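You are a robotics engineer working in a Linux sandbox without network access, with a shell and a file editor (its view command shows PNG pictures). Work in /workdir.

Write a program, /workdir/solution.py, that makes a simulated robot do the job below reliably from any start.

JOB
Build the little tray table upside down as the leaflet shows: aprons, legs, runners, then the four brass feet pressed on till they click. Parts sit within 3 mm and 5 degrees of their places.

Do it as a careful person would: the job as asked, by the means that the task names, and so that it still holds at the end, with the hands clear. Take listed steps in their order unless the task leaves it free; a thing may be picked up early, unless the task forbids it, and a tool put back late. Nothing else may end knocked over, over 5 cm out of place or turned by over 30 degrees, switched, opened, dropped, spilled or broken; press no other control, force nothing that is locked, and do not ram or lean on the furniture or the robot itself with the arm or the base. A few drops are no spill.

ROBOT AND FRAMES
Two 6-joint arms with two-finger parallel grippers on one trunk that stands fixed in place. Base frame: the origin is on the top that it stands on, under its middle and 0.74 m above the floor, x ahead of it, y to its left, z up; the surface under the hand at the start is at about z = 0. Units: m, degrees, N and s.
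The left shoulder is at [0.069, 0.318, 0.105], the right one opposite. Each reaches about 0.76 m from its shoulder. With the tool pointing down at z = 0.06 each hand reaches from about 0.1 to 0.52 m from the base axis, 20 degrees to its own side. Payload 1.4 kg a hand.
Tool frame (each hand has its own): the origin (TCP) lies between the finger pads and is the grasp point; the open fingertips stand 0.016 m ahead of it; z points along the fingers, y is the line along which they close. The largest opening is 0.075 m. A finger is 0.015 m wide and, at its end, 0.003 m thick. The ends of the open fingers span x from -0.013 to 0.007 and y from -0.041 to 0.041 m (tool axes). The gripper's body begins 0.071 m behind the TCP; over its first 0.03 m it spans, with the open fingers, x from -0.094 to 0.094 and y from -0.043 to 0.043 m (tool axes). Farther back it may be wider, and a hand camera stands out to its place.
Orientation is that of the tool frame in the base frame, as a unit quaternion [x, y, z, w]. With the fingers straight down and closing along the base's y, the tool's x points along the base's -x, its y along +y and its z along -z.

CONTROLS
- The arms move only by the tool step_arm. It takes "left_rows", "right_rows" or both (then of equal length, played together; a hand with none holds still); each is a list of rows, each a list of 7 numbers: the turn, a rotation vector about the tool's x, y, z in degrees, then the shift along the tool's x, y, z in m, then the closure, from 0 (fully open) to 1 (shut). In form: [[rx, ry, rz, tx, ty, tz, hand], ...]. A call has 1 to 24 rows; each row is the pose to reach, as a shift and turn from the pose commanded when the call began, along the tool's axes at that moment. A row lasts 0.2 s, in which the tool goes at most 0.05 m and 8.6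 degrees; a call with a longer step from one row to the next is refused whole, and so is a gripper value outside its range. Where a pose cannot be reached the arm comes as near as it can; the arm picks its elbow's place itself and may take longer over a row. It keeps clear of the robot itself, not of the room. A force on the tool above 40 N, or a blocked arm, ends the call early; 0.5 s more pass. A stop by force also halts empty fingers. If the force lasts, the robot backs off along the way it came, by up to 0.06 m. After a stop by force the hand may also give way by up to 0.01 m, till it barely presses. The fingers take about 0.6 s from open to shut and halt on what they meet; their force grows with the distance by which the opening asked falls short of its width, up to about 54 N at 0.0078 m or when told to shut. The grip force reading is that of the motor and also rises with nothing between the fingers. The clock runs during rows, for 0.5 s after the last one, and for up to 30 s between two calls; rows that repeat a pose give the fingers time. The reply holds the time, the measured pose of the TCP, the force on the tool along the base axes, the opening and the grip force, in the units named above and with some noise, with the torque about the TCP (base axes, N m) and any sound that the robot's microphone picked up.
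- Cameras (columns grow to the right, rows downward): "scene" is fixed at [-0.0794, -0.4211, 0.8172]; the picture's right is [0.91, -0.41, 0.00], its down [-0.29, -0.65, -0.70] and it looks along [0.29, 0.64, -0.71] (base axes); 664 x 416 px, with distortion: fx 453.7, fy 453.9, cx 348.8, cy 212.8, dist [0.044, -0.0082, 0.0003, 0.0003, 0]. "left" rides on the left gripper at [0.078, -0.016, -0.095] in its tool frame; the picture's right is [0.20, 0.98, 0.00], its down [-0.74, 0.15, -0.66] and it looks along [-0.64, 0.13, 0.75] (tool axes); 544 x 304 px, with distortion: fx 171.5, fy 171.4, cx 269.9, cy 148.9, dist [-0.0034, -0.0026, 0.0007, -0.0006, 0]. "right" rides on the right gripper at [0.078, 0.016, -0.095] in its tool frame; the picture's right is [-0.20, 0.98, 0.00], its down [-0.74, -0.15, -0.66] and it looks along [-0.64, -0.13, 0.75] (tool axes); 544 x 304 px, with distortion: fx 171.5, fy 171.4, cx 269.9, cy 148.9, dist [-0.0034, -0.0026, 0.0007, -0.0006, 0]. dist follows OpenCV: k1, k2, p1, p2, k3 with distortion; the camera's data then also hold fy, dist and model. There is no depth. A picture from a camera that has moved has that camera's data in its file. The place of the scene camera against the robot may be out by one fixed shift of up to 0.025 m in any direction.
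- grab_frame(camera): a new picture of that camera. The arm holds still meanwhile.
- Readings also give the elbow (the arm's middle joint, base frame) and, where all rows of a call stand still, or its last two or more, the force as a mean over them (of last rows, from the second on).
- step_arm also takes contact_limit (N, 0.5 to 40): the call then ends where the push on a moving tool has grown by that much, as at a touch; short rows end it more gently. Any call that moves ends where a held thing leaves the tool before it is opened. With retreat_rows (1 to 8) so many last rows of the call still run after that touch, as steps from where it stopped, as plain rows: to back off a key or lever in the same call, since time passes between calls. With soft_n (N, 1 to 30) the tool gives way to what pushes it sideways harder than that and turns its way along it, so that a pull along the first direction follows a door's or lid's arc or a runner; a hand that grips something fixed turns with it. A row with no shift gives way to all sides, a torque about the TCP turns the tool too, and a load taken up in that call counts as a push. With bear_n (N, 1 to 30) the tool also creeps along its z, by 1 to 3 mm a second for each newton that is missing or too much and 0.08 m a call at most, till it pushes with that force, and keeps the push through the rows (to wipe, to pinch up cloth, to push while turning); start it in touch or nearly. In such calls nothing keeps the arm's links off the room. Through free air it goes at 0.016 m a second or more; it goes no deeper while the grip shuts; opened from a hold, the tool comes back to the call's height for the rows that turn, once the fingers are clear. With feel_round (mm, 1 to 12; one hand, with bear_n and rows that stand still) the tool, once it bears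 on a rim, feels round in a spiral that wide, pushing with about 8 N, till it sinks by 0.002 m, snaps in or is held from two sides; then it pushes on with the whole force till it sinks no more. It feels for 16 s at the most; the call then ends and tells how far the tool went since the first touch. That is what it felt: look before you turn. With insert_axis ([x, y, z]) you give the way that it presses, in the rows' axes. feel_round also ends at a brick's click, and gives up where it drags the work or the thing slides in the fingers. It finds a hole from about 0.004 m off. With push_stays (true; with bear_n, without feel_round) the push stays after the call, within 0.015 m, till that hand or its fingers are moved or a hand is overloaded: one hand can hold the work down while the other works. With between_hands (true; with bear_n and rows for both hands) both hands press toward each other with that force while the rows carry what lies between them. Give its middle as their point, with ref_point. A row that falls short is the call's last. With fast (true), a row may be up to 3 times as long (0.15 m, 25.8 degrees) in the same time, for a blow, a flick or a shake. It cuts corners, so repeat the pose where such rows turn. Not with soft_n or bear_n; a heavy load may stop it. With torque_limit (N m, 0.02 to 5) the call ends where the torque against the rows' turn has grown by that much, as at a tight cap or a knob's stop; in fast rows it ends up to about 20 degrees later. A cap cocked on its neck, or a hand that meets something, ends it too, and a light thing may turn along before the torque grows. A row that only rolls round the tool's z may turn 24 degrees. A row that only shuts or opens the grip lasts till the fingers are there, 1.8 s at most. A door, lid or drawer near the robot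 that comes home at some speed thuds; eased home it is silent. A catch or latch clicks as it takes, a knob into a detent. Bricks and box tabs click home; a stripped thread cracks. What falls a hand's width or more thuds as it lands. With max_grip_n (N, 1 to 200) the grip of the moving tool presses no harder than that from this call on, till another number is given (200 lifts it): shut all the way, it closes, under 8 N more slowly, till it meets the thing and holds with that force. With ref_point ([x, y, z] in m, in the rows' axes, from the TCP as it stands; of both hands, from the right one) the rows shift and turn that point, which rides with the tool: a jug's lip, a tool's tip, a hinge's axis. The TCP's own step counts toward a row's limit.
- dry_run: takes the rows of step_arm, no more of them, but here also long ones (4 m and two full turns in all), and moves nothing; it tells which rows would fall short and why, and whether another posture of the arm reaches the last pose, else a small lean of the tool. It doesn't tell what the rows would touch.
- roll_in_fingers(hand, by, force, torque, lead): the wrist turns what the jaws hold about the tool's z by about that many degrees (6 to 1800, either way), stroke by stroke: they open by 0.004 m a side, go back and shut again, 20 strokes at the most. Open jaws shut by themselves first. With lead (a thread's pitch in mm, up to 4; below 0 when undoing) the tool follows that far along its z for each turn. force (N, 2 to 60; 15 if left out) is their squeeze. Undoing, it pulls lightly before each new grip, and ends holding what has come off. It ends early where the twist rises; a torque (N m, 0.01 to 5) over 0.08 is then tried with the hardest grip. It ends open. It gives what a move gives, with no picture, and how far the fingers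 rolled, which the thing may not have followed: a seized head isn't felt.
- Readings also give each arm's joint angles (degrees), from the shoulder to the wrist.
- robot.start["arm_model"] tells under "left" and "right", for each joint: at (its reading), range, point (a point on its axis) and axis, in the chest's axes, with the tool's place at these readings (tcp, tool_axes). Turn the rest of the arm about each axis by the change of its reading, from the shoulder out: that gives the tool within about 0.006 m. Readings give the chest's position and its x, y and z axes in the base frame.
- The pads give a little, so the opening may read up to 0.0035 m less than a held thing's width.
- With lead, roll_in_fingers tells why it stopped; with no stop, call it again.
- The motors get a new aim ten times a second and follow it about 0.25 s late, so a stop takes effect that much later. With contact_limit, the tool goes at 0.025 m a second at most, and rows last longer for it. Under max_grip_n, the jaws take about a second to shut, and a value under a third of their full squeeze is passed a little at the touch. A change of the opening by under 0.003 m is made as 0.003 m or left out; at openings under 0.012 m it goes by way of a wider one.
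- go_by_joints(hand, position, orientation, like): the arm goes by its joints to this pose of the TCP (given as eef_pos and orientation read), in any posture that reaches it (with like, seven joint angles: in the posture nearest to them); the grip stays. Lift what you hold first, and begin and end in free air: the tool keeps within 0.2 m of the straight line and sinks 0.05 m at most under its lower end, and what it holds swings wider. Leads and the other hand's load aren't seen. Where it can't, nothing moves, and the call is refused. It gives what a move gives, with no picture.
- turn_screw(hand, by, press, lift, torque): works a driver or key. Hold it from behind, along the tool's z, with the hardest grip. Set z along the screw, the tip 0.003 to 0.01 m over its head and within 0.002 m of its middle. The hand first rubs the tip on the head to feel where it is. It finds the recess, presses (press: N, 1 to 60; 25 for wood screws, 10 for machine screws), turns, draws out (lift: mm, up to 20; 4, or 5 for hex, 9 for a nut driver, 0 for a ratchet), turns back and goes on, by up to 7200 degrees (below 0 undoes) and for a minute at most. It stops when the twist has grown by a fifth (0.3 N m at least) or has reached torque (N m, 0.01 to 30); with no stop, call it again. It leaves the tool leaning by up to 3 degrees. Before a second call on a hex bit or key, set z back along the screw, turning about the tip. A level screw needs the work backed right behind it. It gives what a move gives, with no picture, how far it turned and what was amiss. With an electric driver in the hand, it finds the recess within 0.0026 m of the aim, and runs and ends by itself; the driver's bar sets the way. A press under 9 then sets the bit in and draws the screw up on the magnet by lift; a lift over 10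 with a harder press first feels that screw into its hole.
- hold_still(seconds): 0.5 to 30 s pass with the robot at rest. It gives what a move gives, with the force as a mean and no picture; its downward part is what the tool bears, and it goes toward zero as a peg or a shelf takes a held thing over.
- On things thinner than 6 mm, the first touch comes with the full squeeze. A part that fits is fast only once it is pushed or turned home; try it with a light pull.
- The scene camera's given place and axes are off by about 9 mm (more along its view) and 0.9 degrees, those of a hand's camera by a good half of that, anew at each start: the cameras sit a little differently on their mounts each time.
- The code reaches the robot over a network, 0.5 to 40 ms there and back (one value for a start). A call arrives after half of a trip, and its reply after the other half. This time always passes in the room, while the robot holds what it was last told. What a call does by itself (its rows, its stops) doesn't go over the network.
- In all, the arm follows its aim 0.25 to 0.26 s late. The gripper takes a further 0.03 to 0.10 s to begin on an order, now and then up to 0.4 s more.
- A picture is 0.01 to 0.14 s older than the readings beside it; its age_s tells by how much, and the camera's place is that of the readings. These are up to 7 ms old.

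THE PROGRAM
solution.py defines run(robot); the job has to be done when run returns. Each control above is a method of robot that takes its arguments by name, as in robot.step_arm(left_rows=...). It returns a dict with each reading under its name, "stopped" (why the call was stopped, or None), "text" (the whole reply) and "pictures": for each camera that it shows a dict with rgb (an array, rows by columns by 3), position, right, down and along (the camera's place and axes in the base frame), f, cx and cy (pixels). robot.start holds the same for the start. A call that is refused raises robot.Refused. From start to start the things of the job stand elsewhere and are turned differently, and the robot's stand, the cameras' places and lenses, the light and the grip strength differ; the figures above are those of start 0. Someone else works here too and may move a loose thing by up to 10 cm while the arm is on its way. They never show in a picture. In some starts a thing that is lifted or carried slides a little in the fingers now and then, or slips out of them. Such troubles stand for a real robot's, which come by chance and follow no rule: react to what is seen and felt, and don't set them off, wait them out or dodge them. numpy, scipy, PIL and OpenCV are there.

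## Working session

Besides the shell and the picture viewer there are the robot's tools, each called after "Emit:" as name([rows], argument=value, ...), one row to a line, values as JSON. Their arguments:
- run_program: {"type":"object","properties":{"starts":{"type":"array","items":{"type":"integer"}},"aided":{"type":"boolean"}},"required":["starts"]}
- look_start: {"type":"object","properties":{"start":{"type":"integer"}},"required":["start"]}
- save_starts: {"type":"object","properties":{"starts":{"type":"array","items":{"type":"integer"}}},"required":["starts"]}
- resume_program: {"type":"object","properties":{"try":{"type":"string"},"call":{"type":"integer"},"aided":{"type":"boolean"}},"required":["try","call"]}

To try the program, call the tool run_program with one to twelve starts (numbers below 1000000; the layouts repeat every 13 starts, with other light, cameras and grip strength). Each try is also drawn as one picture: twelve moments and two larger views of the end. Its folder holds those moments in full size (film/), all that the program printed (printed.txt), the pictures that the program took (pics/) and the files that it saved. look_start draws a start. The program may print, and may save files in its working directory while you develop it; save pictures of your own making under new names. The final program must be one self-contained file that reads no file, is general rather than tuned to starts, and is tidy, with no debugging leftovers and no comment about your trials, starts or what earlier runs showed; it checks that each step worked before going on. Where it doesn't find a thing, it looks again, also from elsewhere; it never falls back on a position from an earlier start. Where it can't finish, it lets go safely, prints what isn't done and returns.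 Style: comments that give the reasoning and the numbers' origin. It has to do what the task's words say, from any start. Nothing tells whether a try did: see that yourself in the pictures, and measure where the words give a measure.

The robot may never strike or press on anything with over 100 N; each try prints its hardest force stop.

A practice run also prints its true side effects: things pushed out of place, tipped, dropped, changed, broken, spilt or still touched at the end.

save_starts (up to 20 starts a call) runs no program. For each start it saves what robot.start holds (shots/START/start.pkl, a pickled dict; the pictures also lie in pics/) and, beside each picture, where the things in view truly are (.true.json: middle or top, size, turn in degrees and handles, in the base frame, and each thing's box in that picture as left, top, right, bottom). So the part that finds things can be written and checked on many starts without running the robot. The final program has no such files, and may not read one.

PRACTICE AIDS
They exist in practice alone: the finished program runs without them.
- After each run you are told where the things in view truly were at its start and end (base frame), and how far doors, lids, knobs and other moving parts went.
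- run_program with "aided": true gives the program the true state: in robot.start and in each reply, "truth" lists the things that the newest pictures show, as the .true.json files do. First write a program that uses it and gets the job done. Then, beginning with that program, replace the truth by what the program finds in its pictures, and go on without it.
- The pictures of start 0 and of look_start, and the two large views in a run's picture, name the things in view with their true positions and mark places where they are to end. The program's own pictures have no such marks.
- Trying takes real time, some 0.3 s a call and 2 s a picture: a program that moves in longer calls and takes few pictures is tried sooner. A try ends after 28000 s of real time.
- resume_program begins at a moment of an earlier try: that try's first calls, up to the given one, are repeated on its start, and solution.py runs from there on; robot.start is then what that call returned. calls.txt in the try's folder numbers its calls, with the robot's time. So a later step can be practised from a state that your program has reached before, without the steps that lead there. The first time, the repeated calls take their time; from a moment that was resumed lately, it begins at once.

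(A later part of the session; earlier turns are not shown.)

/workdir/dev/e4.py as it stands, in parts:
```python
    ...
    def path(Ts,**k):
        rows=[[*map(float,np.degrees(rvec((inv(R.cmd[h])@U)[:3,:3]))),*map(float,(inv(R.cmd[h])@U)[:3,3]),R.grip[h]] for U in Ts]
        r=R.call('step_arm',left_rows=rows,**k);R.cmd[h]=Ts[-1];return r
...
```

Emit:
run_program(starts=[100,101,102,103,104,105], aided=false)

```text
start 100: the program ran to its end; ended at 984 s after 546 calls; force stops 0; side effects: none; picture: runs/027_start100/film.png
truly, at the start (base frame, m): tray table top middle [0.245, 0.28, 0.009], turned -90.0 degrees; long apron middle [0.317, -0.025, 0.021], turned -92.0 degrees; short apron middle [0.227, -0.022, 0.021], turned -92.0 degrees; foot runner middle [0.121, 0.607, 0.019], turned 166.0 degrees; long apron middle [0.362, -0.027, 0.021], turned -92.0 degrees; short apron middle [0.272, -0.023, 0.021], turned -92.0 degrees; foot runner middle [0.143, -0.07, 0.019], turned 92.0 degrees; forked leg middle [0.31, 0.687, 0.064], turned -88.0 degrees; forked leg middle [0.313, 0.617, 0.064], turned -88.0 degrees; forked leg middle [0.316, 0.547, 0.064], turned -88.0 degrees; forked leg middle [0.319, 0.477, 0.064], turned -88.0 degrees; brass foot middle [0.194, 0.683, 0.012], turned 127.0 degrees; brass foot middle [0.272, 0.561, 0.012], turned 155.0 degrees; brass foot middle [0.276, 0.596, 0.012], turned 174.0 degrees; brass foot middle [0.426, 0.534, 0.007], turned 7.0 degrees; tray table leaflet middle [0.533, 0.223, 0.133], turned -92.0 degrees
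truly, at the end (base frame, m): tray table top middle [0.245, 0.28, 0.009], turned -90.0 degrees; long apron middle [0.311, 0.28, 0.027], turned 90.0 degrees; short apron middle [0.245, 0.388, 0.027], turned 0.0 degrees; foot runner middle [0.245, 0.198, 0.113], turned -180.0 degrees; long apron middle [0.179, 0.28, 0.027], turned -90.0 degrees; short apron middle [0.245, 0.172, 0.027], turned 0.0 degrees; foot runner middle [0.245, 0.362, 0.113], turned -180.0 degrees; forked leg middle [0.18, 0.362, 0.07], turned 91.0 degrees; forked leg middle [0.179, 0.198, 0.07], turned -90.0 degrees; forked leg middle [0.311, 0.198, 0.07], turned 90.0 degrees; brass foot middle [0.311, 0.362, 0.126], turned 37.0 degrees; brass foot middle [0.311, 0.198, 0.126], turned 64.0 degrees; brass foot middle [0.179, 0.198, 0.126], turned 24.0 degrees; brass foot middle [0.18, 0.362, 0.126], turned -23.0 degrees; leg tray middle [0.25, 0.579, 0.012], turned -88.0 degrees; flat bamboo basket middle [0.255, -0.295, 0.018], turned -90.0 degrees
left hand, long apron: pick
left hand, long apron: insert
left hand, long apron: pick
left hand, long apron: insert
Setback: the left arm stopped short (out of reach)
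left hand, short apron: pick
left hand, short apron: insert
left hand, short apron: pick
left hand, short apron: insert
left hand, leg: pick
left hand, leg: insert
left hand, leg: pick
left hand, leg: insert
left hand, leg: pick
left hand, leg: insert
left hand, leg: pick
left hand, leg: insert
left hand, runner: pick
left hand, runner: insert
left hand, runner: pick
left hand, runner: insert
left hand, foot: pick
left hand, foot: insert
left hand, foot: pick
left hand, foot: insert
left hand, foot: pick
left hand, foot: insert
left hand, foot: pick
left hand, foot: insert
The table is built.

start 101: the program ran to its end; ended at 832 s after 465 calls; force stops 0; side effects: none; picture: runs/027_start101/film.png
truly, at the start (base frame, m): tray table top middle [0.294, 0.119, 0.009], turned -89.0 degrees; long apron middle [0.367, -0.162, 0.021], turned -90.0 degrees; short apron middle [0.298, -0.208, 0.021], turned -88.0 degrees; foot runner middle [0.249, 0.456, 0.016], turned -25.0 degrees; long apron middle [0.412, -0.162, 0.021], turned -90.0 degrees; short apron middle [0.322, -0.162, 0.021], turned -90.0 degrees; foot runner middle [0.2, -0.129, 0.019], turned -121.0 degrees; forked leg middle [0.375, 0.55, 0.064], turned -90.0 degrees; forked leg middle [0.375, 0.48, 0.064], turned -90.0 degrees; forked leg middle [0.375, 0.41, 0.064], turned -90.0 degrees; forked leg middle [0.375, 0.34, 0.064], turned -90.0 degrees; brass foot middle [0.452, 0.6, 0.007], turned 65.0 degrees; brass foot middle [0.418, 0.391, 0.012], turned -107.0 degrees; brass foot middle [0.376, 0.29, 0.007], turned -97.0 degrees; brass foot middle [0.172, 0.29, 0.007], turned 60.0 degrees; patchwork cloth middle [0.329, -0.433, 0.024], its own corners [[0.332, -0.445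, 0.006], [0.3, -0.549, 0.006], [0.359, -0.396, 0.031], [0.298, -0.38, 0.014]], 15% lying open
truly, at the end (base frame, m): tray table top middle [0.294, 0.119, 0.009], turned -89.0 degrees; long apron middle [0.36, 0.121, 0.027], turned -89.0 degrees; short apron middle [0.295, 0.011, 0.027], turned 0.0 degrees; foot runner middle [0.293, 0.201, 0.113], turned 1.0 degrees; long apron middle [0.228, 0.118, 0.027], turned -89.0 degrees; short apron middle [0.292, 0.227, 0.027], turned 1.0 degrees; foot runner middle [0.295, 0.038, 0.113], turned 1.0 degrees; forked leg middle [0.361, 0.039, 0.07], turned 90.0 degrees; forked leg middle [0.228, 0.037, 0.07], turned -89.0 degrees; forked leg middle [0.227, 0.2, 0.07], turned -90.0 degrees; forked leg middle [0.358, 0.202, 0.07], turned 91.0 degrees; brass foot middle [0.358, 0.202, 0.126], turned 35.0 degrees; brass foot middle [0.227, 0.2, 0.126], turned -107.0 degrees; brass foot middle [0.228, 0.037, 0.126], turned -22.0 degrees; brass foot middle [0.361, 0.039, 0.126], turned 150.0 degrees; flat bamboo basket middle [0.305, -0.445, 0.018], turned -90.0 degrees
right hand, long apron: pick
right hand, long apron: insert
right hand, long apron: pick
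right hand, long apron: insert
right hand, short apron: pick
right hand, short apron: insert
left hand, short apron: pick
left hand, short apron: insert
left hand, leg: pick
left hand, leg: insert
left hand, leg: pick
left hand, leg: insert
left hand, leg: pick
left hand, leg: insert
left hand, leg: pick
left hand, leg: insert
left hand, runner: pick
left hand, runner: insert
right hand, runner: pick
right hand, runner: insert
left hand, foot: pick
left hand, foot: insert
left hand, foot: pick
left hand, foot: insert
left hand, foot: pick
left hand, foot: insert
left hand, foot: pick
left hand, foot: insert
The table is built.

start 102: the program ran to its end; ended at 788 s after 440 calls; force stops 0; side effects: none; picture: runs/027_start102/film.png
truly, at the start (base frame, m): tray table top middle [0.295, 0.23, 0.009], turned -90.0 degrees; long apron middle [0.365, -0.048, 0.021], turned -86.0 degrees; short apron middle [0.276, -0.054, 0.021], turned -86.0 degrees; foot runner middle [0.162, 0.478, 0.017], turned 19.0 degrees; long apron middle [0.41, -0.045, 0.021], turned -86.0 degrees; short apron middle [0.321, -0.051, 0.021], turned -86.0 degrees; foot runner middle [0.166, -0.016, 0.016], turned 55.0 degrees; forked leg middle [0.375, 0.65, 0.064], turned -90.0 degrees; forked leg middle [0.375, 0.58, 0.064], turned -90.0 degrees; forked leg middle [0.375, 0.51, 0.064], turned -90.0 degrees; forked leg middle [0.375, 0.44, 0.064], turned -90.0 degrees; brass foot middle [0.271, 0.67, 0.012], turned 62.0 degrees; brass foot middle [0.429, 0.355, 0.007], turned 91.0 degrees; brass foot middle [0.261, 0.386, 0.007], turned 42.0 degrees; brass foot middle [0.291, 0.538, 0.012], turned -160.0 degrees; patchwork cloth middle [0.329, -0.333,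 0.024], its own corners [[0.332, -0.345, 0.006], [0.3, -0.449, 0.006], [0.359, -0.296, 0.031], [0.298, -0.28, 0.014]], 15% lying open
truly, at the end (base frame, m): tray table top middle [0.295, 0.23, 0.009], turned -90.0 degrees; long apron middle [0.361, 0.23, 0.027], turned -90.0 degrees; short apron middle [0.295, 0.122, 0.027], turned 0.0 degrees; foot runner middle [0.295, 0.311, 0.113], turned 0.0 degrees; long apron middle [0.229, 0.231, 0.027], turned -90.0 degrees; short apron middle [0.295, 0.338, 0.027], turned 0.0 degrees; foot runner middle [0.295, 0.148, 0.113], turned -180.0 degrees; forked leg middle [0.361, 0.148, 0.07], turned 90.0 degrees; forked leg middle [0.229, 0.312, 0.07], turned -90.0 degrees; forked leg middle [0.229, 0.148, 0.07], turned -90.0 degrees; forked leg middle [0.361, 0.312, 0.07], turned -90.0 degrees; brass foot middle [0.361, 0.312, 0.126], turned -28.0 degrees; brass foot middle [0.229, 0.312, 0.126], turned -14.0 degrees; brass foot middle [0.361, 0.148, 0.126], turned 117.0 degrees; brass foot middle [0.229, 0.148, 0.126], turned 65.0 degrees; leg tray middle [0.309, 0.547, 0.012], turned -90.0 degrees
left hand, long apron: pick
left hand, long apron: insert
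left hand, long apron: pick
left hand, long apron: insert
left hand, short apron: pick
left hand, short apron: insert
left hand, short apron: pick
left hand, short apron: insert
left hand, leg: pick
left hand, leg: insert
left hand, leg: pick
left hand, leg: insert
left hand, leg: pick
left hand, leg: insert
left hand, leg: pick
left hand, leg: insert
left hand, runner: pick
left hand, runner: insert
left hand, runner: pick
left hand, runner: insert
left hand, foot: pick
left hand, foot: insert
left hand, foot: pick
left hand, foot: insert
left hand, foot: pick
left hand, foot: insert
left hand, foot: pick
left hand, foot: insert
The table is built.

start 103: the program ran to its end; ended at 801 s after 454 calls; force stops 0; side effects: none; picture: runs/027_start103/film.png
truly, at the start (base frame, m): tray table top middle [0.295, 0.23, 0.009], turned -90.0 degrees; long apron middle [0.361, -0.074, 0.021], turned -87.0 degrees; short apron middle [0.271, -0.079, 0.021], turned -87.0 degrees; foot runner middle [0.202, 0.423, 0.019], turned 161.0 degrees; long apron middle [0.406, -0.072, 0.021], turned -87.0 degrees; short apron middle [0.316, -0.077, 0.021], turned -87.0 degrees; foot runner middle [0.175, -0.007, 0.019], turned 135.0 degrees; forked leg middle [0.375, 0.65, 0.064], turned -90.0 degrees; forked leg middle [0.375, 0.58, 0.064], turned -90.0 degrees; forked leg middle [0.375, 0.51, 0.064], turned -90.0 degrees; forked leg middle [0.375, 0.44, 0.064], turned -90.0 degrees; brass foot middle [0.173, 0.707, 0.007], turned -51.0 degrees; brass foot middle [0.462, 0.537, 0.007], turned -81.0 degrees; brass foot middle [0.2, 0.536, 0.012], turned -158.0 degrees; brass foot middle [0.331, 0.529, 0.012], turned -19.0 degrees; patchwork cloth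 middle [0.329, -0.333, 0.024], its own corners [[0.332, -0.345, 0.006], [0.3, -0.449, 0.006], [0.359, -0.296, 0.031], [0.298, -0.28, 0.014]], 15% lying open
truly, at the end (base frame, m): tray table top middle [0.295, 0.23, 0.009], turned -90.0 degrees; long apron middle [0.361, 0.23, 0.027], turned -90.0 degrees; short apron middle [0.295, 0.122, 0.027], turned 0.0 degrees; foot runner middle [0.295, 0.149, 0.113], turned -180.0 degrees; long apron middle [0.229, 0.23, 0.027], turned -90.0 degrees; short apron middle [0.295, 0.338, 0.027], turned 0.0 degrees; foot runner middle [0.294, 0.312, 0.113], turned -180.0 degrees; forked leg middle [0.228, 0.311, 0.07], turned 90.0 degrees; forked leg middle [0.361, 0.149, 0.07], turned 90.0 degrees; forked leg middle [0.229, 0.148, 0.07], turned -91.0 degrees; forked leg middle [0.361, 0.312, 0.07], turned 90.0 degrees; brass foot middle [0.361, 0.149, 0.126], turned 175.0 degrees; brass foot middle [0.228, 0.311, 0.126], turned -112.0 degrees; brass foot middle [0.229, 0.148, 0.126], turned -157.0 degrees; brass foot middle [0.361, 0.312, 0.126], turned -154.0 degrees; leg tray middle [0.31, 0.545, 0.012], turned -90.0 degrees
left hand, long apron: pick
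left hand, long apron: insert
left hand, long apron: pick
left hand, long apron: insert
left hand, short apron: pick
left hand, short apron: insert
left hand, short apron: pick
left hand, short apron: insert
left hand, leg: pick
left hand, leg: insert
left hand, leg: pick
left hand, leg: insert
left hand, leg: pick
left hand, leg: insert
left hand, leg: pick
left hand, leg: insert
left hand, runner: pick
left hand, runner: insert
left hand, runner: pick
left hand, runner: insert
left hand, foot: pick
left hand, foot: insert
left hand, foot: pick
left hand, foot: insert
left hand, foot: pick
left hand, foot: insert
left hand, foot: pick
left hand, foot: insert
The table is built.

start 104: the program ran to its end; ended at 846 s after 462 calls; force stops 0; side effects: none; picture: runs/027_start104/film.png
truly, at the start (base frame, m): tray table top middle [0.295, 0.228, 0.009], turned -95.0 degrees; long apron middle [0.36, -0.065, 0.021], turned -90.0 degrees; short apron middle [0.458, -0.07, 0.016], turned 81.0 degrees; foot runner middle [0.208, 0.591, 0.019], turned 93.0 degrees; long apron middle [0.405, -0.065, 0.021], turned -90.0 degrees; short apron middle [0.315, -0.065, 0.021], turned -90.0 degrees; foot runner middle [0.214, -0.099, 0.019], turned 106.0 degrees; forked leg middle [0.375, 0.65, 0.064], turned -90.0 degrees; forked leg middle [0.375, 0.58, 0.064], turned -90.0 degrees; forked leg middle [0.375, 0.51, 0.064], turned -90.0 degrees; forked leg middle [0.375, 0.44, 0.064], turned -90.0 degrees; brass foot middle [0.258, 0.63, 0.012], turned -22.0 degrees; brass foot middle [0.325, 0.559, 0.012], turned 100.0 degrees; brass foot middle [0.202, 0.42, 0.012], turned 34.0 degrees; brass foot middle [0.32, 0.44, 0.012], turned -120.0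 degrees; patchwork cloth middle [0.329, -0.333, 0.024], its own corners [[0.332, -0.345, 0.006], [0.3, -0.449, 0.006], [0.359, -0.296, 0.031], [0.298, -0.28, 0.014]], 15% lying open
truly, at the end (base frame, m): tray table top middle [0.295, 0.228, 0.009], turned -95.0 degrees; long apron middle [0.361, 0.222, 0.027], turned -95.0 degrees; short apron middle [0.286, 0.12, 0.027], turned -5.0 degrees; foot runner middle [0.289, 0.146, 0.113], turned -5.0 degrees; long apron middle [0.229, 0.233, 0.027], turned -95.0 degrees; short apron middle [0.304, 0.335, 0.027], turned -4.0 degrees; foot runner middle [0.302, 0.309, 0.113], turned 176.0 degrees; forked leg middle [0.236, 0.314, 0.07], turned 85.0 degrees; forked leg middle [0.222, 0.151, 0.07], turned -95.0 degrees; forked leg middle [0.368, 0.304, 0.07], turned 85.0 degrees; forked leg middle [0.354, 0.14, 0.07], turned 85.0 degrees; brass foot middle [0.354, 0.14, 0.126], turned -132.0 degrees; brass foot middle [0.222, 0.151, 0.126], turned -39.0 degrees; brass foot middle [0.236, 0.314, 0.126], turned 120.0 degrees; brass foot middle [0.368, 0.304, 0.126], turned -49.0 degrees; leg tray middle [0.31, 0.545, 0.012], turned -90.0 degrees
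left hand, long apron: pick
left hand, long apron: insert
left hand, long apron: pick
left hand, long apron: insert
right hand, short apron: pick
right hand, short apron: insert
left hand, short apron: pick
left hand, short apron: insert
left hand, leg: pick
left hand, leg: insert
left hand, leg: pick
left hand, leg: insert
left hand, leg: pick
left hand, leg: insert
left hand, leg: pick
left hand, leg: insert
left hand, runner: pick
left hand, runner: insert
left hand, runner: pick
left hand, runner: insert
left hand, foot: pick
left hand, foot: insert
left hand, foot: pick
left hand, foot: insert
left hand, foot: pick
left hand, foot: insert
left hand, foot: pick
left hand, foot: insert
The table is built.

start 105: the program ran to its end; ended at 1011 s after 542 calls; force stops 0; side effects: none; picture: runs/027_start105/film.png
truly, at the start (base frame, m): tray table top middle [0.297, 0.127, 0.009], turned -95.0 degrees; long apron middle [0.367, -0.171, 0.021], turned -93.0 degrees; short apron middle [0.277, -0.166, 0.021], turned -93.0 degrees; foot runner middle [0.268, 0.491, 0.011], turned -89.0 degrees; long apron middle [0.412, -0.174, 0.021], turned -93.0 degrees; short apron middle [0.322, -0.168, 0.021], turned -93.0 degrees; foot runner middle [0.196, -0.12, 0.019], turned 81.0 degrees; forked leg middle [0.375, 0.55, 0.064], turned -90.0 degrees; forked leg middle [0.375, 0.48, 0.064], turned -90.0 degrees; forked leg middle [0.375, 0.41, 0.064], turned -90.0 degrees; forked leg middle [0.375, 0.34, 0.064], turned -90.0 degrees; brass foot middle [0.301, 0.608, 0.007], turned 86.0 degrees; brass foot middle [0.165, 0.39, 0.007], turned -131.0 degrees; brass foot middle [0.34, 0.448, 0.012], turned -93.0 degrees; brass foot middle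 [0.452, 0.425, 0.007], turned -15.0 degrees; patchwork cloth middle [0.329, -0.433, 0.024], its own corners [[0.332, -0.445, 0.006], [0.3, -0.549, 0.006], [0.359, -0.396, 0.031], [0.298, -0.38, 0.014]], 15% lying open
truly, at the end (base frame, m): tray table top middle [0.297, 0.127, 0.009], turned -95.0 degrees; long apron middle [0.231, 0.132, 0.027], turned -95.0 degrees; short apron middle [0.288, 0.02, 0.027], turned 175.0 degrees; foot runner middle [0.29, 0.045, 0.113], turned 175.0 degrees; long apron middle [0.362, 0.122, 0.027], turned -94.0 degrees; short apron middle [0.305, 0.235, 0.027], turned -4.0 degrees; foot runner middle [0.303, 0.209, 0.113], turned 175.0 degrees; forked leg middle [0.356, 0.041, 0.07], turned 85.0 degrees; forked leg middle [0.224, 0.05, 0.07], turned -94.0 degrees; forked leg middle [0.237, 0.215, 0.07], turned -95.0 degrees; forked leg middle [0.369, 0.203, 0.07], turned 85.0 degrees; brass foot middle [0.237, 0.215, 0.126], turned -9.0 degrees; brass foot middle [0.356, 0.041, 0.126], turned -127.0 degrees; brass foot middle [0.224, 0.05, 0.126], turned -38.0 degrees; brass foot middle [0.369, 0.203, 0.126], turned -19.0 degrees; flat bamboo basket middle [0.305, -0.445, 0.018], turned -90.0 degrees
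right hand, long apron: pick
right hand, long apron: insert
right hand, long apron: pick
right hand, long apron: insert
right hand, short apron: pick
right hand, short apron: insert
left hand, short apron: pick
left hand, short apron: insert
left hand, leg: pick
left hand, leg: insert
left hand, leg: pick
left hand, leg: insert
left hand, leg: pick
left hand, leg: insert
left hand, leg: pick
left hand, leg: insert
left hand, runner: pick
left hand, runner: insert
left hand, runner: pick
left hand, runner: insert
left hand, foot: pick
left hand, foot: insert
left hand, foot: pick
left hand, foot: insert
left hand, foot: pick
left hand, foot: insert
left hand, foot: pick
Setback: a foot isn't where it was
left hand, foot: pick
left hand, foot: insert
The table is built.
```

View /workdir/runs/027_start100/film.png

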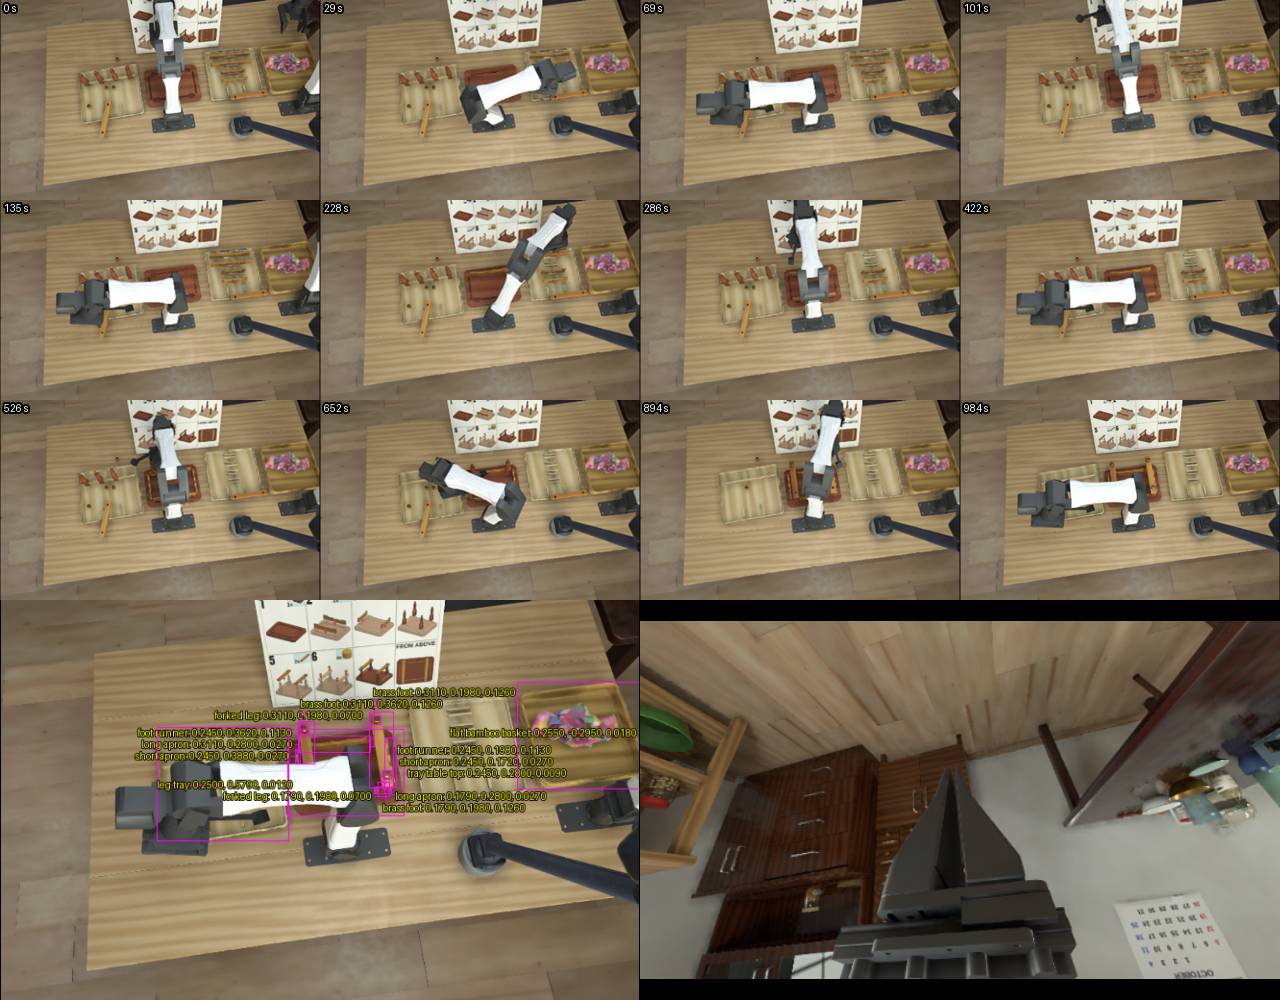

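```bash
cd /workdir; cp solution.py dev/final027.py; ls runs/027_start100 runs/027_start100/film; ls runs/027_start100/pics | tail -4; tail -3 runs/027_start100/calls.txt
```

```text
runs/027_start100:
calls.txt
film
film.png
pics
printed.txt
solution.py

runs/027_start100/film:
00_0s.png
01_29s.png
02_69s.png
03_101s.png
04_135s.png
05_228s.png
06_286s.png
07_422s.png
08_526s.png
09_652s.png
10_894s.png
11_984s.png
584_left.json
584_left.png
587_left.json
587_left.png
544 979.9 s step_arm
545 981.5 s step_arm
546 984.4 s step_arm
```

```bash
cd /workdir; python3 - <<'EOF'
import glob,cv2,numpy as np,os
f=sorted(glob.glob('runs/027_start100/pics/*left.png'),key=lambda p:int(os.path.basename(p).split('_')[0]))
ims=[cv2.imread(p) for p in (f[-12],f[-8],f[-4],f[-3])]
cv2.imwrite('pics/a.png',np.vstack([np.hstack(ims[:2]),np.hstack(ims[2:])]))
EOF
```

```text
(no output)
```

View /workdir/pics/a.png

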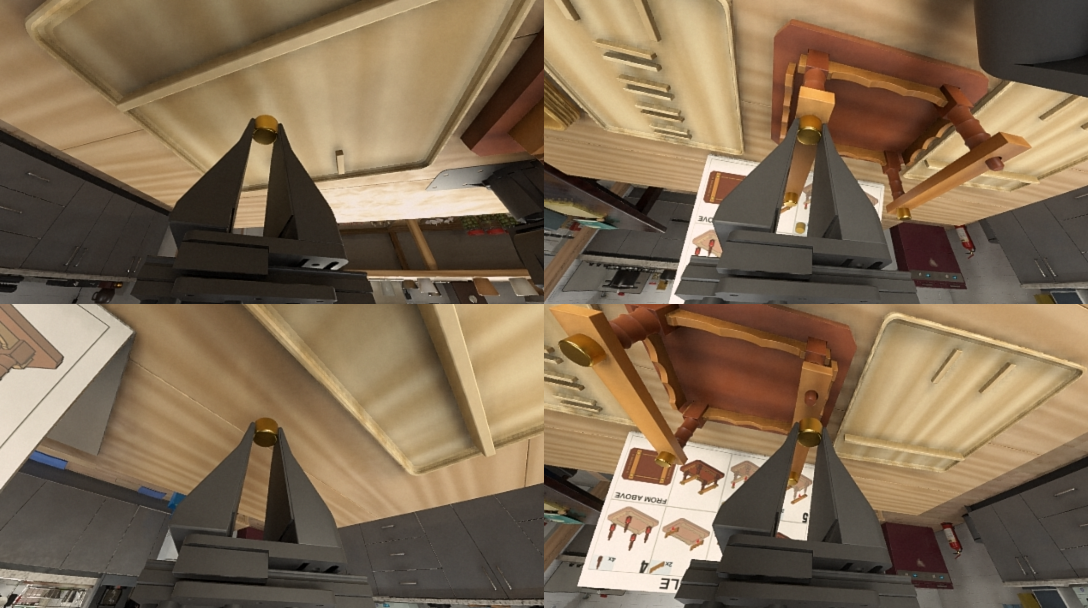

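Emit:
run_program(starts=[106,107,108,109,110,111], aided=false)

```text
start 106: the program ran to its end; ended at 1352 s after 686 calls; force stops 0; side effects: none; picture: runs/028_start106/film.png
truly, at the start (base frame, m): tray table top middle [0.315, -0.204, 0.009], turned -12.0 degrees; long apron middle [0.36, -0.465, 0.021], turned -90.0 degrees; short apron middle [0.27, -0.465, 0.021], turned -90.0 degrees; foot runner middle [0.163, 0.016, 0.017], turned 54.0 degrees; long apron middle [0.405, -0.465, 0.021], turned -90.0 degrees; short apron middle [0.475, -0.461, 0.016], turned -89.0 degrees; foot runner middle [0.163, -0.474, 0.017], turned 157.0 degrees; forked leg middle [0.367, 0.251, 0.064], turned -90.0 degrees; forked leg middle [0.367, 0.181, 0.064], turned -90.0 degrees; forked leg middle [0.368, 0.111, 0.064], turned -90.0 degrees; forked leg middle [0.368, 0.041, 0.064], turned -90.0 degrees; brass foot middle [0.404, 0.245, 0.012], turned 163.0 degrees; brass foot middle [0.328, 0.093, 0.012], turned -5.0 degrees; brass foot middle [0.313, 0.19, 0.012], turned -62.0 degrees; brass foot middle [0.464, 0.066, 0.007], turned 39.0 degrees; apron tray middle [0.31, -0.465, 0.008], turned -90.0 degrees
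truly, at the end (base frame, m): tray table top middle [0.315, -0.204, 0.009], turned -12.0 degrees; long apron middle [0.328, -0.139, 0.027], turned -11.0 degrees; short apron middle [0.209, -0.182, 0.027], turned 78.0 degrees; foot runner middle [0.235, -0.188, 0.113], turned 79.0 degrees; long apron middle [0.301, -0.269, 0.027], turned 169.0 degrees; short apron middle [0.421, -0.226, 0.027], turned -102.0 degrees; foot runner middle [0.396, -0.22, 0.113], turned 78.0 degrees; forked leg middle [0.248, -0.123, 0.07], turned -12.0 degrees; forked leg middle [0.222, -0.253, 0.07], turned 169.0 degrees; forked leg middle [0.382, -0.285, 0.07], turned 168.0 degrees; forked leg middle [0.409, -0.156, 0.07], turned 169.0 degrees; brass foot middle [0.222, -0.253, 0.126], turned 77.0 degrees; brass foot middle [0.382, -0.285, 0.126], turned 88.0 degrees; brass foot middle [0.248, -0.123, 0.126], turned 137.0 degrees; brass foot middle [0.409, -0.156, 0.126], turned 103.0 degrees; apron tray middle [0.31, -0.465, 0.008], turned -90.0 degrees
right hand, long apron: pick
right hand, long apron: insert
right hand, long apron: pick
right hand, long apron: insert
right hand, short apron: pick
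right hand, short apron: insert
right hand, short apron: pick
right hand, short apron: insert
left hand, leg: pick
left hand, leg: insert
right hand, leg: pick
right hand, leg: insert
right hand, leg: pick
right hand, leg: insert
left hand, leg: pick
left hand, leg: put down
right hand, leg: pick
right hand, leg: insert
right hand, runner: pick
Setback: a runner isn't where it was
right hand, runner: pick
right hand, runner: insert
left hand, runner: pick
left hand, runner: insert
right hand, foot: pick
right hand, foot: insert
left hand, foot: pick
left hand, foot: insert
right hand, foot: pick
right hand, foot: insert
left hand, foot: pick
left hand, foot: put down
right hand, foot: pick
right hand, foot: insert
The table is built.

start 107: the simulator could not run this start; take another

start 108: the program ran to its end; ended at 1135 s after 584 calls; force stops 0; side effects: none; picture: runs/028_start108/film.png
truly, at the start (base frame, m): tray table top middle [0.276, -0.179, 0.009], turned -157.0 degrees; long apron middle [0.36, -0.465, 0.021], turned -90.0 degrees; short apron middle [0.27, -0.465, 0.021], turned -90.0 degrees; foot runner middle [0.218, 0.079, 0.019], turned -105.0 degrees; long apron middle [0.405, -0.465, 0.021], turned -90.0 degrees; short apron middle [0.456, -0.373, 0.016], turned 90.0 degrees; foot runner middle [0.196, -0.493, 0.019], turned -120.0 degrees; forked leg middle [0.382, 0.252, 0.064], turned -91.0 degrees; forked leg middle [0.381, 0.182, 0.064], turned -91.0 degrees; forked leg middle [0.38, 0.112, 0.064], turned -91.0 degrees; forked leg middle [0.38, 0.042, 0.064], turned -91.0 degrees; brass foot middle [0.456, 0.295, 0.007], turned -76.0 degrees; brass foot middle [0.31, 0.155, 0.012], turned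 -157.0 degrees; brass foot middle [0.329, 0.086, 0.012], turned -148.0 degrees; brass foot middle [0.277, 0.114, 0.012], turned 24.0 degrees; leg tray middle [0.316, 0.147, 0.012], turned -91.0 degrees
truly, at the end (base frame, m): tray table top middle [0.276, -0.179, 0.009], turned -157.0 degrees; long apron middle [0.251, -0.118, 0.027], turned 22.0 degrees; short apron middle [0.176, -0.221, 0.027], turned 112.0 degrees; foot runner middle [0.199, -0.21, 0.113], turned -67.0 degrees; long apron middle [0.3, -0.24, 0.027], turned 22.0 degrees; short apron middle [0.375, -0.138, 0.027], turned 112.0 degrees; foot runner middle [0.352, -0.148, 0.113], turned 112.0 degrees; forked leg middle [0.326, -0.086, 0.07], turned 22.0 degrees; forked leg middle [0.174, -0.15, 0.07], turned -158.0 degrees; forked leg middle [0.225, -0.271, 0.07], turned -157.0 degrees; forked leg middle [0.377, -0.209, 0.07], turned -157.0 degrees; brass foot middle [0.225, -0.271, 0.126], turned 96.0 degrees; brass foot middle [0.377, -0.209, 0.126], turned 150.0 degrees; brass foot middle [0.326, -0.086, 0.126], turned -35.0 degrees; brass foot middle [0.174, -0.15, 0.126], turned 42.0 degrees; apron tray middle [0.31, -0.465, 0.008], turned -90.0 degrees
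right hand, long apron: pick
right hand, long apron: insert
right hand, long apron: pick
right hand, long apron: insert
right hand, short apron: pick
right hand, short apron: insert
right hand, short apron: pick
right hand, short apron: insert
left hand, leg: pick
left hand, leg: insert
left hand, leg: pick
left hand, leg: insert
right hand, leg: pick
right hand, leg: insert
right hand, leg: pick
right hand, leg: insert
right hand, runner: pick
right hand, runner: insert
left hand, runner: pick
left hand, runner: insert
right hand, foot: pick
right hand, foot: insert
right hand, foot: pick
Setback: a foot isn't where it was
right hand, foot: pick
right hand, foot: insert
right hand, foot: pick
right hand, foot: insert
left hand, foot: pick
left hand, foot: put down
right hand, foot: pick
right hand, foot: insert
The table is built.

start 109: the program ran to its end; ended at 1419 s after 733 calls; force stops 0; side effects: none; picture: runs/028_start109/film.png
truly, at the start (base frame, m): tray table top middle [0.295, 0.13, 0.009], turned -90.0 degrees; long apron middle [0.36, -0.165, 0.021], turned -90.0 degrees; short apron middle [0.27, -0.165, 0.021], turned -90.0 degrees; foot runner middle [0.222, 0.423, 0.017], turned 3.0 degrees; long apron middle [0.405, -0.165, 0.021], turned -90.0 degrees; short apron middle [0.315, -0.165, 0.021], turned -90.0 degrees; foot runner middle [0.171, -0.036, 0.018], turned 170.0 degrees; forked leg middle [0.375, 0.55, 0.064], turned -90.0 degrees; forked leg middle [0.375, 0.48, 0.064], turned -90.0 degrees; forked leg middle [0.375, 0.41, 0.064], turned -90.0 degrees; forked leg middle [0.375, 0.34, 0.064], turned -90.0 degrees; brass foot middle [0.474, 0.447, 0.007], turned 92.0 degrees; brass foot middle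 [0.28, 0.363, 0.012], turned 137.0 degrees; brass foot middle [0.469, 0.374, 0.007], turned -176.0 degrees; patchwork cloth middle [0.329, -0.433, 0.024], its own corners [[0.332, -0.445, 0.006], [0.3, -0.549, 0.006], [0.359, -0.396, 0.031], [0.298, -0.38, 0.014]], 15% lying open; apron tray middle [0.31, -0.165, 0.008], turned -90.0 degrees
truly, at the end (base frame, m): tray table top middle [0.295, 0.13, 0.009], turned -90.0 degrees; long apron middle [0.361, 0.13, 0.027], turned -90.0 degrees; short apron middle [0.295, 0.022, 0.027], turned 180.0 degrees; foot runner middle [0.295, 0.211, 0.113], turned 0.0 degrees; long apron middle [0.229, 0.13, 0.027], turned -90.0 degrees; short apron middle [0.295, 0.238, 0.027], turned 0.0 degrees; foot runner middle [0.295, 0.048, 0.113], turned -180.0 degrees; forked leg middle [0.361, 0.048, 0.07], turned 90.0 degrees; forked leg middle [0.229, 0.212, 0.07], turned -90.0 degrees; forked leg middle [0.361, 0.211, 0.07], turned 90.0 degrees; brass foot middle [0.361, 0.211, 0.126], turned -78.0 degrees; brass foot middle [0.361, 0.048, 0.126], turned 76.0 degrees; brass foot middle [0.229, 0.212, 0.126], turned -175.0 degrees; flat bamboo basket middle [0.305, -0.445, 0.018], turned -90.0 degrees; leg tray middle [0.31, 0.445, 0.012], turned -90.0 degrees; patchwork cloth middle [0.329, -0.433, 0.024], its own corners [[0.332, -0.445, 0.006], [0.3, -0.549, 0.006], [0.359, -0.396, 0.031], [0.298, -0.38, 0.014]], 15% lying open
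right hand, long apron: pick
right hand, long apron: insert
right hand, long apron: pick
right hand, long apron: insert
right hand, short apron: pick
right hand, short apron: insert
left hand, short apron: pick
left hand, short apron: insert
left hand, leg: pick
left hand, leg: insert
left hand, leg: pick
left hand, leg: insert
left hand, leg: pick
left hand, leg: insert
left hand, leg: pick
left hand, leg: insert
left hand, runner: pick
left hand, runner: insert
left hand, runner: pick
Setback: a runner isn't where it was
left hand, runner: pick
left hand, runner: put down
left hand, runner: pick
left hand, runner: insert
left hand, foot: pick
left hand, foot: insert
left hand, foot: pick
Setback: the fingers missed a foot
left hand, foot: pick
left hand, foot: insert
left hand, foot: pick
left hand, foot: insert
left hand, foot: pick
left hand, foot: insert
The table is built.

start 110: the program ran to its end; ended at 836 s after 468 calls; force stops 0; side effects: none; picture: runs/028_start110/film.png
truly, at the start (base frame, m): tray table top middle [0.26, -0.239, 0.009], turned -179.0 degrees; long apron middle [0.313, -0.526, 0.021], turned -88.0 degrees; short apron middle [0.223, -0.53, 0.021], turned -88.0 degrees; foot runner middle [0.212, 0.095, 0.016], turned 64.0 degrees; long apron middle [0.358, -0.524, 0.021], turned -88.0 degrees; short apron middle [0.268, -0.528, 0.021], turned -88.0 degrees; foot runner middle [0.143, -0.517, 0.019], turned -68.0 degrees; forked leg middle [0.325, 0.2, 0.064], turned -90.0 degrees; forked leg middle [0.325, 0.13, 0.064], turned -90.0 degrees; forked leg middle [0.325, 0.06, 0.064], turned -90.0 degrees; forked leg middle [0.325, -0.01, 0.064], turned -90.0 degrees; brass foot middle [0.277, 0.215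, 0.012], turned -69.0 degrees; brass foot middle [0.119, 0.126, 0.007], turned 20.0 degrees; brass foot middle [0.376, -0.017, 0.012], turned 50.0 degrees; brass foot middle [0.384, -0.098, 0.007], turned -165.0 degrees; tray table leaflet middle [0.554, -0.196, 0.133], turned -91.0 degrees
truly, at the end (base frame, m): tray table top middle [0.26, -0.239, 0.009], turned -179.0 degrees; long apron middle [0.259, -0.173, 0.027], turned 1.0 degrees; short apron middle [0.152, -0.24, 0.027], turned 91.0 degrees; foot runner middle [0.342, -0.238, 0.113], turned 91.0 degrees; long apron middle [0.26, -0.305, 0.027], turned 0.0 degrees; short apron middle [0.368, -0.238, 0.027], turned 91.0 degrees; foot runner middle [0.177, -0.24, 0.113], turned 90.0 degrees; forked leg middle [0.178, -0.305, 0.07], turned 0.0 degrees; forked leg middle [0.177, -0.174, 0.07], turned -180.0 degrees; forked leg middle [0.342, -0.304, 0.07], turned -180.0 degrees; forked leg middle [0.341, -0.172, 0.07], turned -178.0 degrees; brass foot middle [0.177, -0.174, 0.126], turned -68.0 degrees; brass foot middle [0.178, -0.305, 0.126], turned -160.0 degrees; brass foot middle [0.342, -0.304, 0.126], turned 51.0 degrees; brass foot middle [0.341, -0.172, 0.126], turned -28.0 degrees; apron tray middle [0.263, -0.528, 0.008], turned -88.0 degrees
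right hand, long apron: pick
right hand, long apron: insert
right hand, long apron: pick
right hand, long apron: insert
right hand, short apron: pick
right hand, short apron: insert
right hand, short apron: pick
right hand, short apron: insert
right hand, leg: pick
right hand, leg: insert
right hand, leg: pick
right hand, leg: insert
right hand, leg: pick
right hand, leg: insert
left hand, leg: pick
left hand, leg: put down
right hand, leg: pick
right hand, leg: insert
right hand, runner: pick
right hand, runner: insert
right hand, runner: pick
right hand, runner: insert
right hand, foot: pick
right hand, foot: insert
left hand, foot: pick
left hand, foot: insert
right hand, foot: pick
right hand, foot: insert
right hand, foot: pick
right hand, foot: insert
The table is built.

start 111: the program ran to its end; ended at 609 s after 337 calls; force stops 0; side effects: none; picture: runs/028_start111/film.png
truly, at the start (base frame, m): tray table top middle [0.294, 0.121, 0.009], turned -88.0 degrees; long apron middle [0.36, -0.165, 0.021], turned -90.0 degrees; short apron middle [0.452, -0.008, 0.016], turned -80.0 degrees; foot runner middle [0.208, 0.488, 0.019], turned -113.0 degrees; long apron middle [0.405, -0.165, 0.021], turned -90.0 degrees; short apron middle [0.315, -0.165, 0.021], turned -90.0 degrees; foot runner middle [0.182, -0.212, 0.019], turned -101.0 degrees; forked leg middle [0.365, 0.559, 0.064], turned -88.0 degrees; forked leg middle [0.367, 0.489, 0.064], turned -88.0 degrees; forked leg middle [0.37, 0.419, 0.064], turned -88.0 degrees; forked leg middle [0.373, 0.349, 0.064], turned -88.0 degrees; brass foot middle [0.452, 0.535, 0.007], turned 173.0 degrees; brass foot middle [0.439, 0.264, 0.007], turned 120.0 degrees; brass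 foot middle [0.475, 0.439, 0.007], turned 70.0 degrees; brass foot middle [0.318, 0.451, 0.012], turned 118.0 degrees; patchwork cloth middle [0.329, -0.433, 0.024], its own corners [[0.332, -0.445, 0.006], [0.3, -0.549, 0.006], [0.359, -0.396, 0.031], [0.298, -0.38, 0.014]], 15% lying open
truly, at the end (base frame, m): tray table top middle [0.294, 0.121, 0.009], turned -88.0 degrees; long apron middle [0.36, 0.124, 0.027], turned -88.0 degrees; short apron middle [0.298, 0.013, 0.027], turned -178.0 degrees; foot runner middle [0.29, 0.203, 0.113], turned -177.0 degrees; long apron middle [0.228, 0.118, 0.027], turned -88.0 degrees; short apron middle [0.289, 0.229, 0.027], turned 3.0 degrees; foot runner middle [0.297, 0.039, 0.113], turned 2.0 degrees; forked leg middle [0.363, 0.042, 0.07], turned 92.0 degrees; forked leg middle [0.231, 0.037, 0.07], turned 92.0 degrees; forked leg middle [0.225, 0.2, 0.07], turned 93.0 degrees; forked leg middle [0.357, 0.206, 0.07], turned 92.0 degrees; brass foot middle [0.475, 0.439, 0.007], turned 70.0 degrees; leg tray middle [0.304, 0.452, 0.012], turned -88.0 degrees; flat bamboo basket middle [0.305, -0.445, 0.018], turned -90.0 degrees; patchwork cloth middle [0.329, -0.433, 0.024], its own corners [[0.332, -0.445, 0.006], [0.3, -0.549, 0.006], [0.359, -0.396, 0.031], [0.298, -0.38, 0.014]], 15% lying open
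etback: the way leaves the arm's range
Setback: the way leaves the arm's range
Setback: the way leaves the arm's range
Setback: the way leaves the arm's range
Setback: the way leaves the arm's range
Setback: the way leaves the arm's range
Setback: the way leaves the arm's range
Setback: the way leaves the arm's range
Setback: the way leaves the arm's range
Setback: the way leaves the arm's range
Setback: the way leaves the arm's range
Setback: the way leaves the arm's range
Setback: the way leaves the arm's range
Setback: the way leaves the arm's range
Setback: the way leaves the arm's range
Setback: the way leaves the arm's range
Setback: the way leaves the arm's range
Setback: the way leaves the arm's range
Setback: the way leaves the arm's range
Setback: the way leaves the arm's range
Setback: the way leaves the arm's range
Setback: the way leaves the arm's range
Setback: the way leaves the arm's range
Setback: the way leaves the arm's range
Setback: the way leaves the arm's range
Setback: the way leaves the arm's range
Setback: the way leaves the arm's range
Setback: the way leaves the arm's range
Setback: the way leaves the arm's range
Setback: the way leaves the arm's range
Setback: the way leaves the arm's range
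Setback: the way leaves the arm's range
Setback: the way leaves the arm's range
Setback: the way leaves the arm's range
Setback: the way leaves the arm's range
Setback: the way leaves the arm's range
Setback: the way leaves the arm's range
Setback: the way leaves the arm's range
Setback: the way leaves the arm's range
Setback: the way leaves the arm's range
Setback: the way leaves the arm's range
Setback: the way leaves the arm's range
Setback: the way leaves the arm's range
Setback: the way leaves the arm's range
Setback: the way leaves the arm's range
Setback: the way leaves the arm's range
Setback: the way leaves the arm's range
Setback: the way leaves the arm's range
Setback: the way leaves the arm's range
Setback: the way leaves the arm's range
Setback: the way leaves the arm's range
Setback: the way leaves the arm's range
Setback: the way leaves the arm's range
Setback: the way leaves the arm's range
Setback: the way leaves the arm's range
Setback: the way leaves the arm's range
Setback: the way leaves the arm's range
Setback: the way leaves the arm's range
Setback: the way leaves the arm's range
Setback: the way leaves the arm's range
Setback: the way leaves the arm's range
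Setback: the way leaves the arm's range
Not fitted: 4 x foot
```

```bash
cd /workdir; uniq -c runs/028_start111/printed.txt | tail -12; tail -22 runs/028_start111/calls.txt; ls runs/028_start111/pics | sort -n | tail -8
```

```text
      1 left hand, leg: pick
      1 left hand, leg: insert
      1 left hand, leg: pick
      1 left hand, leg: insert
      1 left hand, runner: pick
      1 left hand, runner: insert
      1 left hand, runner: pick
      1 left hand, runner: insert
      1 left hand, foot: pick
      1 Setback: the left arm stopped short (out of reach)
     76 Setback: the way leaves the arm's range
      1 Not fitted: 4 x foot
316 574.9 s grab_frame
317 579.2 s step_arm
318 579.2 s grab_frame
319 582.6 s step_arm
320 582.6 s grab_frame
321 583.7 s step_arm
322 585.4 s step_arm
323 585.4 s grab_frame
324 589.5 s step_arm
325 589.5 s grab_frame
326 593.5 s step_arm
327 593.5 s grab_frame
328 596.8 s step_arm
329 600.2 s step_arm
330 600.2 s grab_frame
331 601.3 s step_arm
332 602.2 s step_arm
333 603.5 s step_arm
334 605.5 s step_arm
335 605.5 s grab_frame
336 607.1 s step_arm
337 609.3 s step_arm
367_left.json
367_left.png
369_left.json
369_left.png
372_left.json
372_left.png
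378_left.json
378_left.png
```

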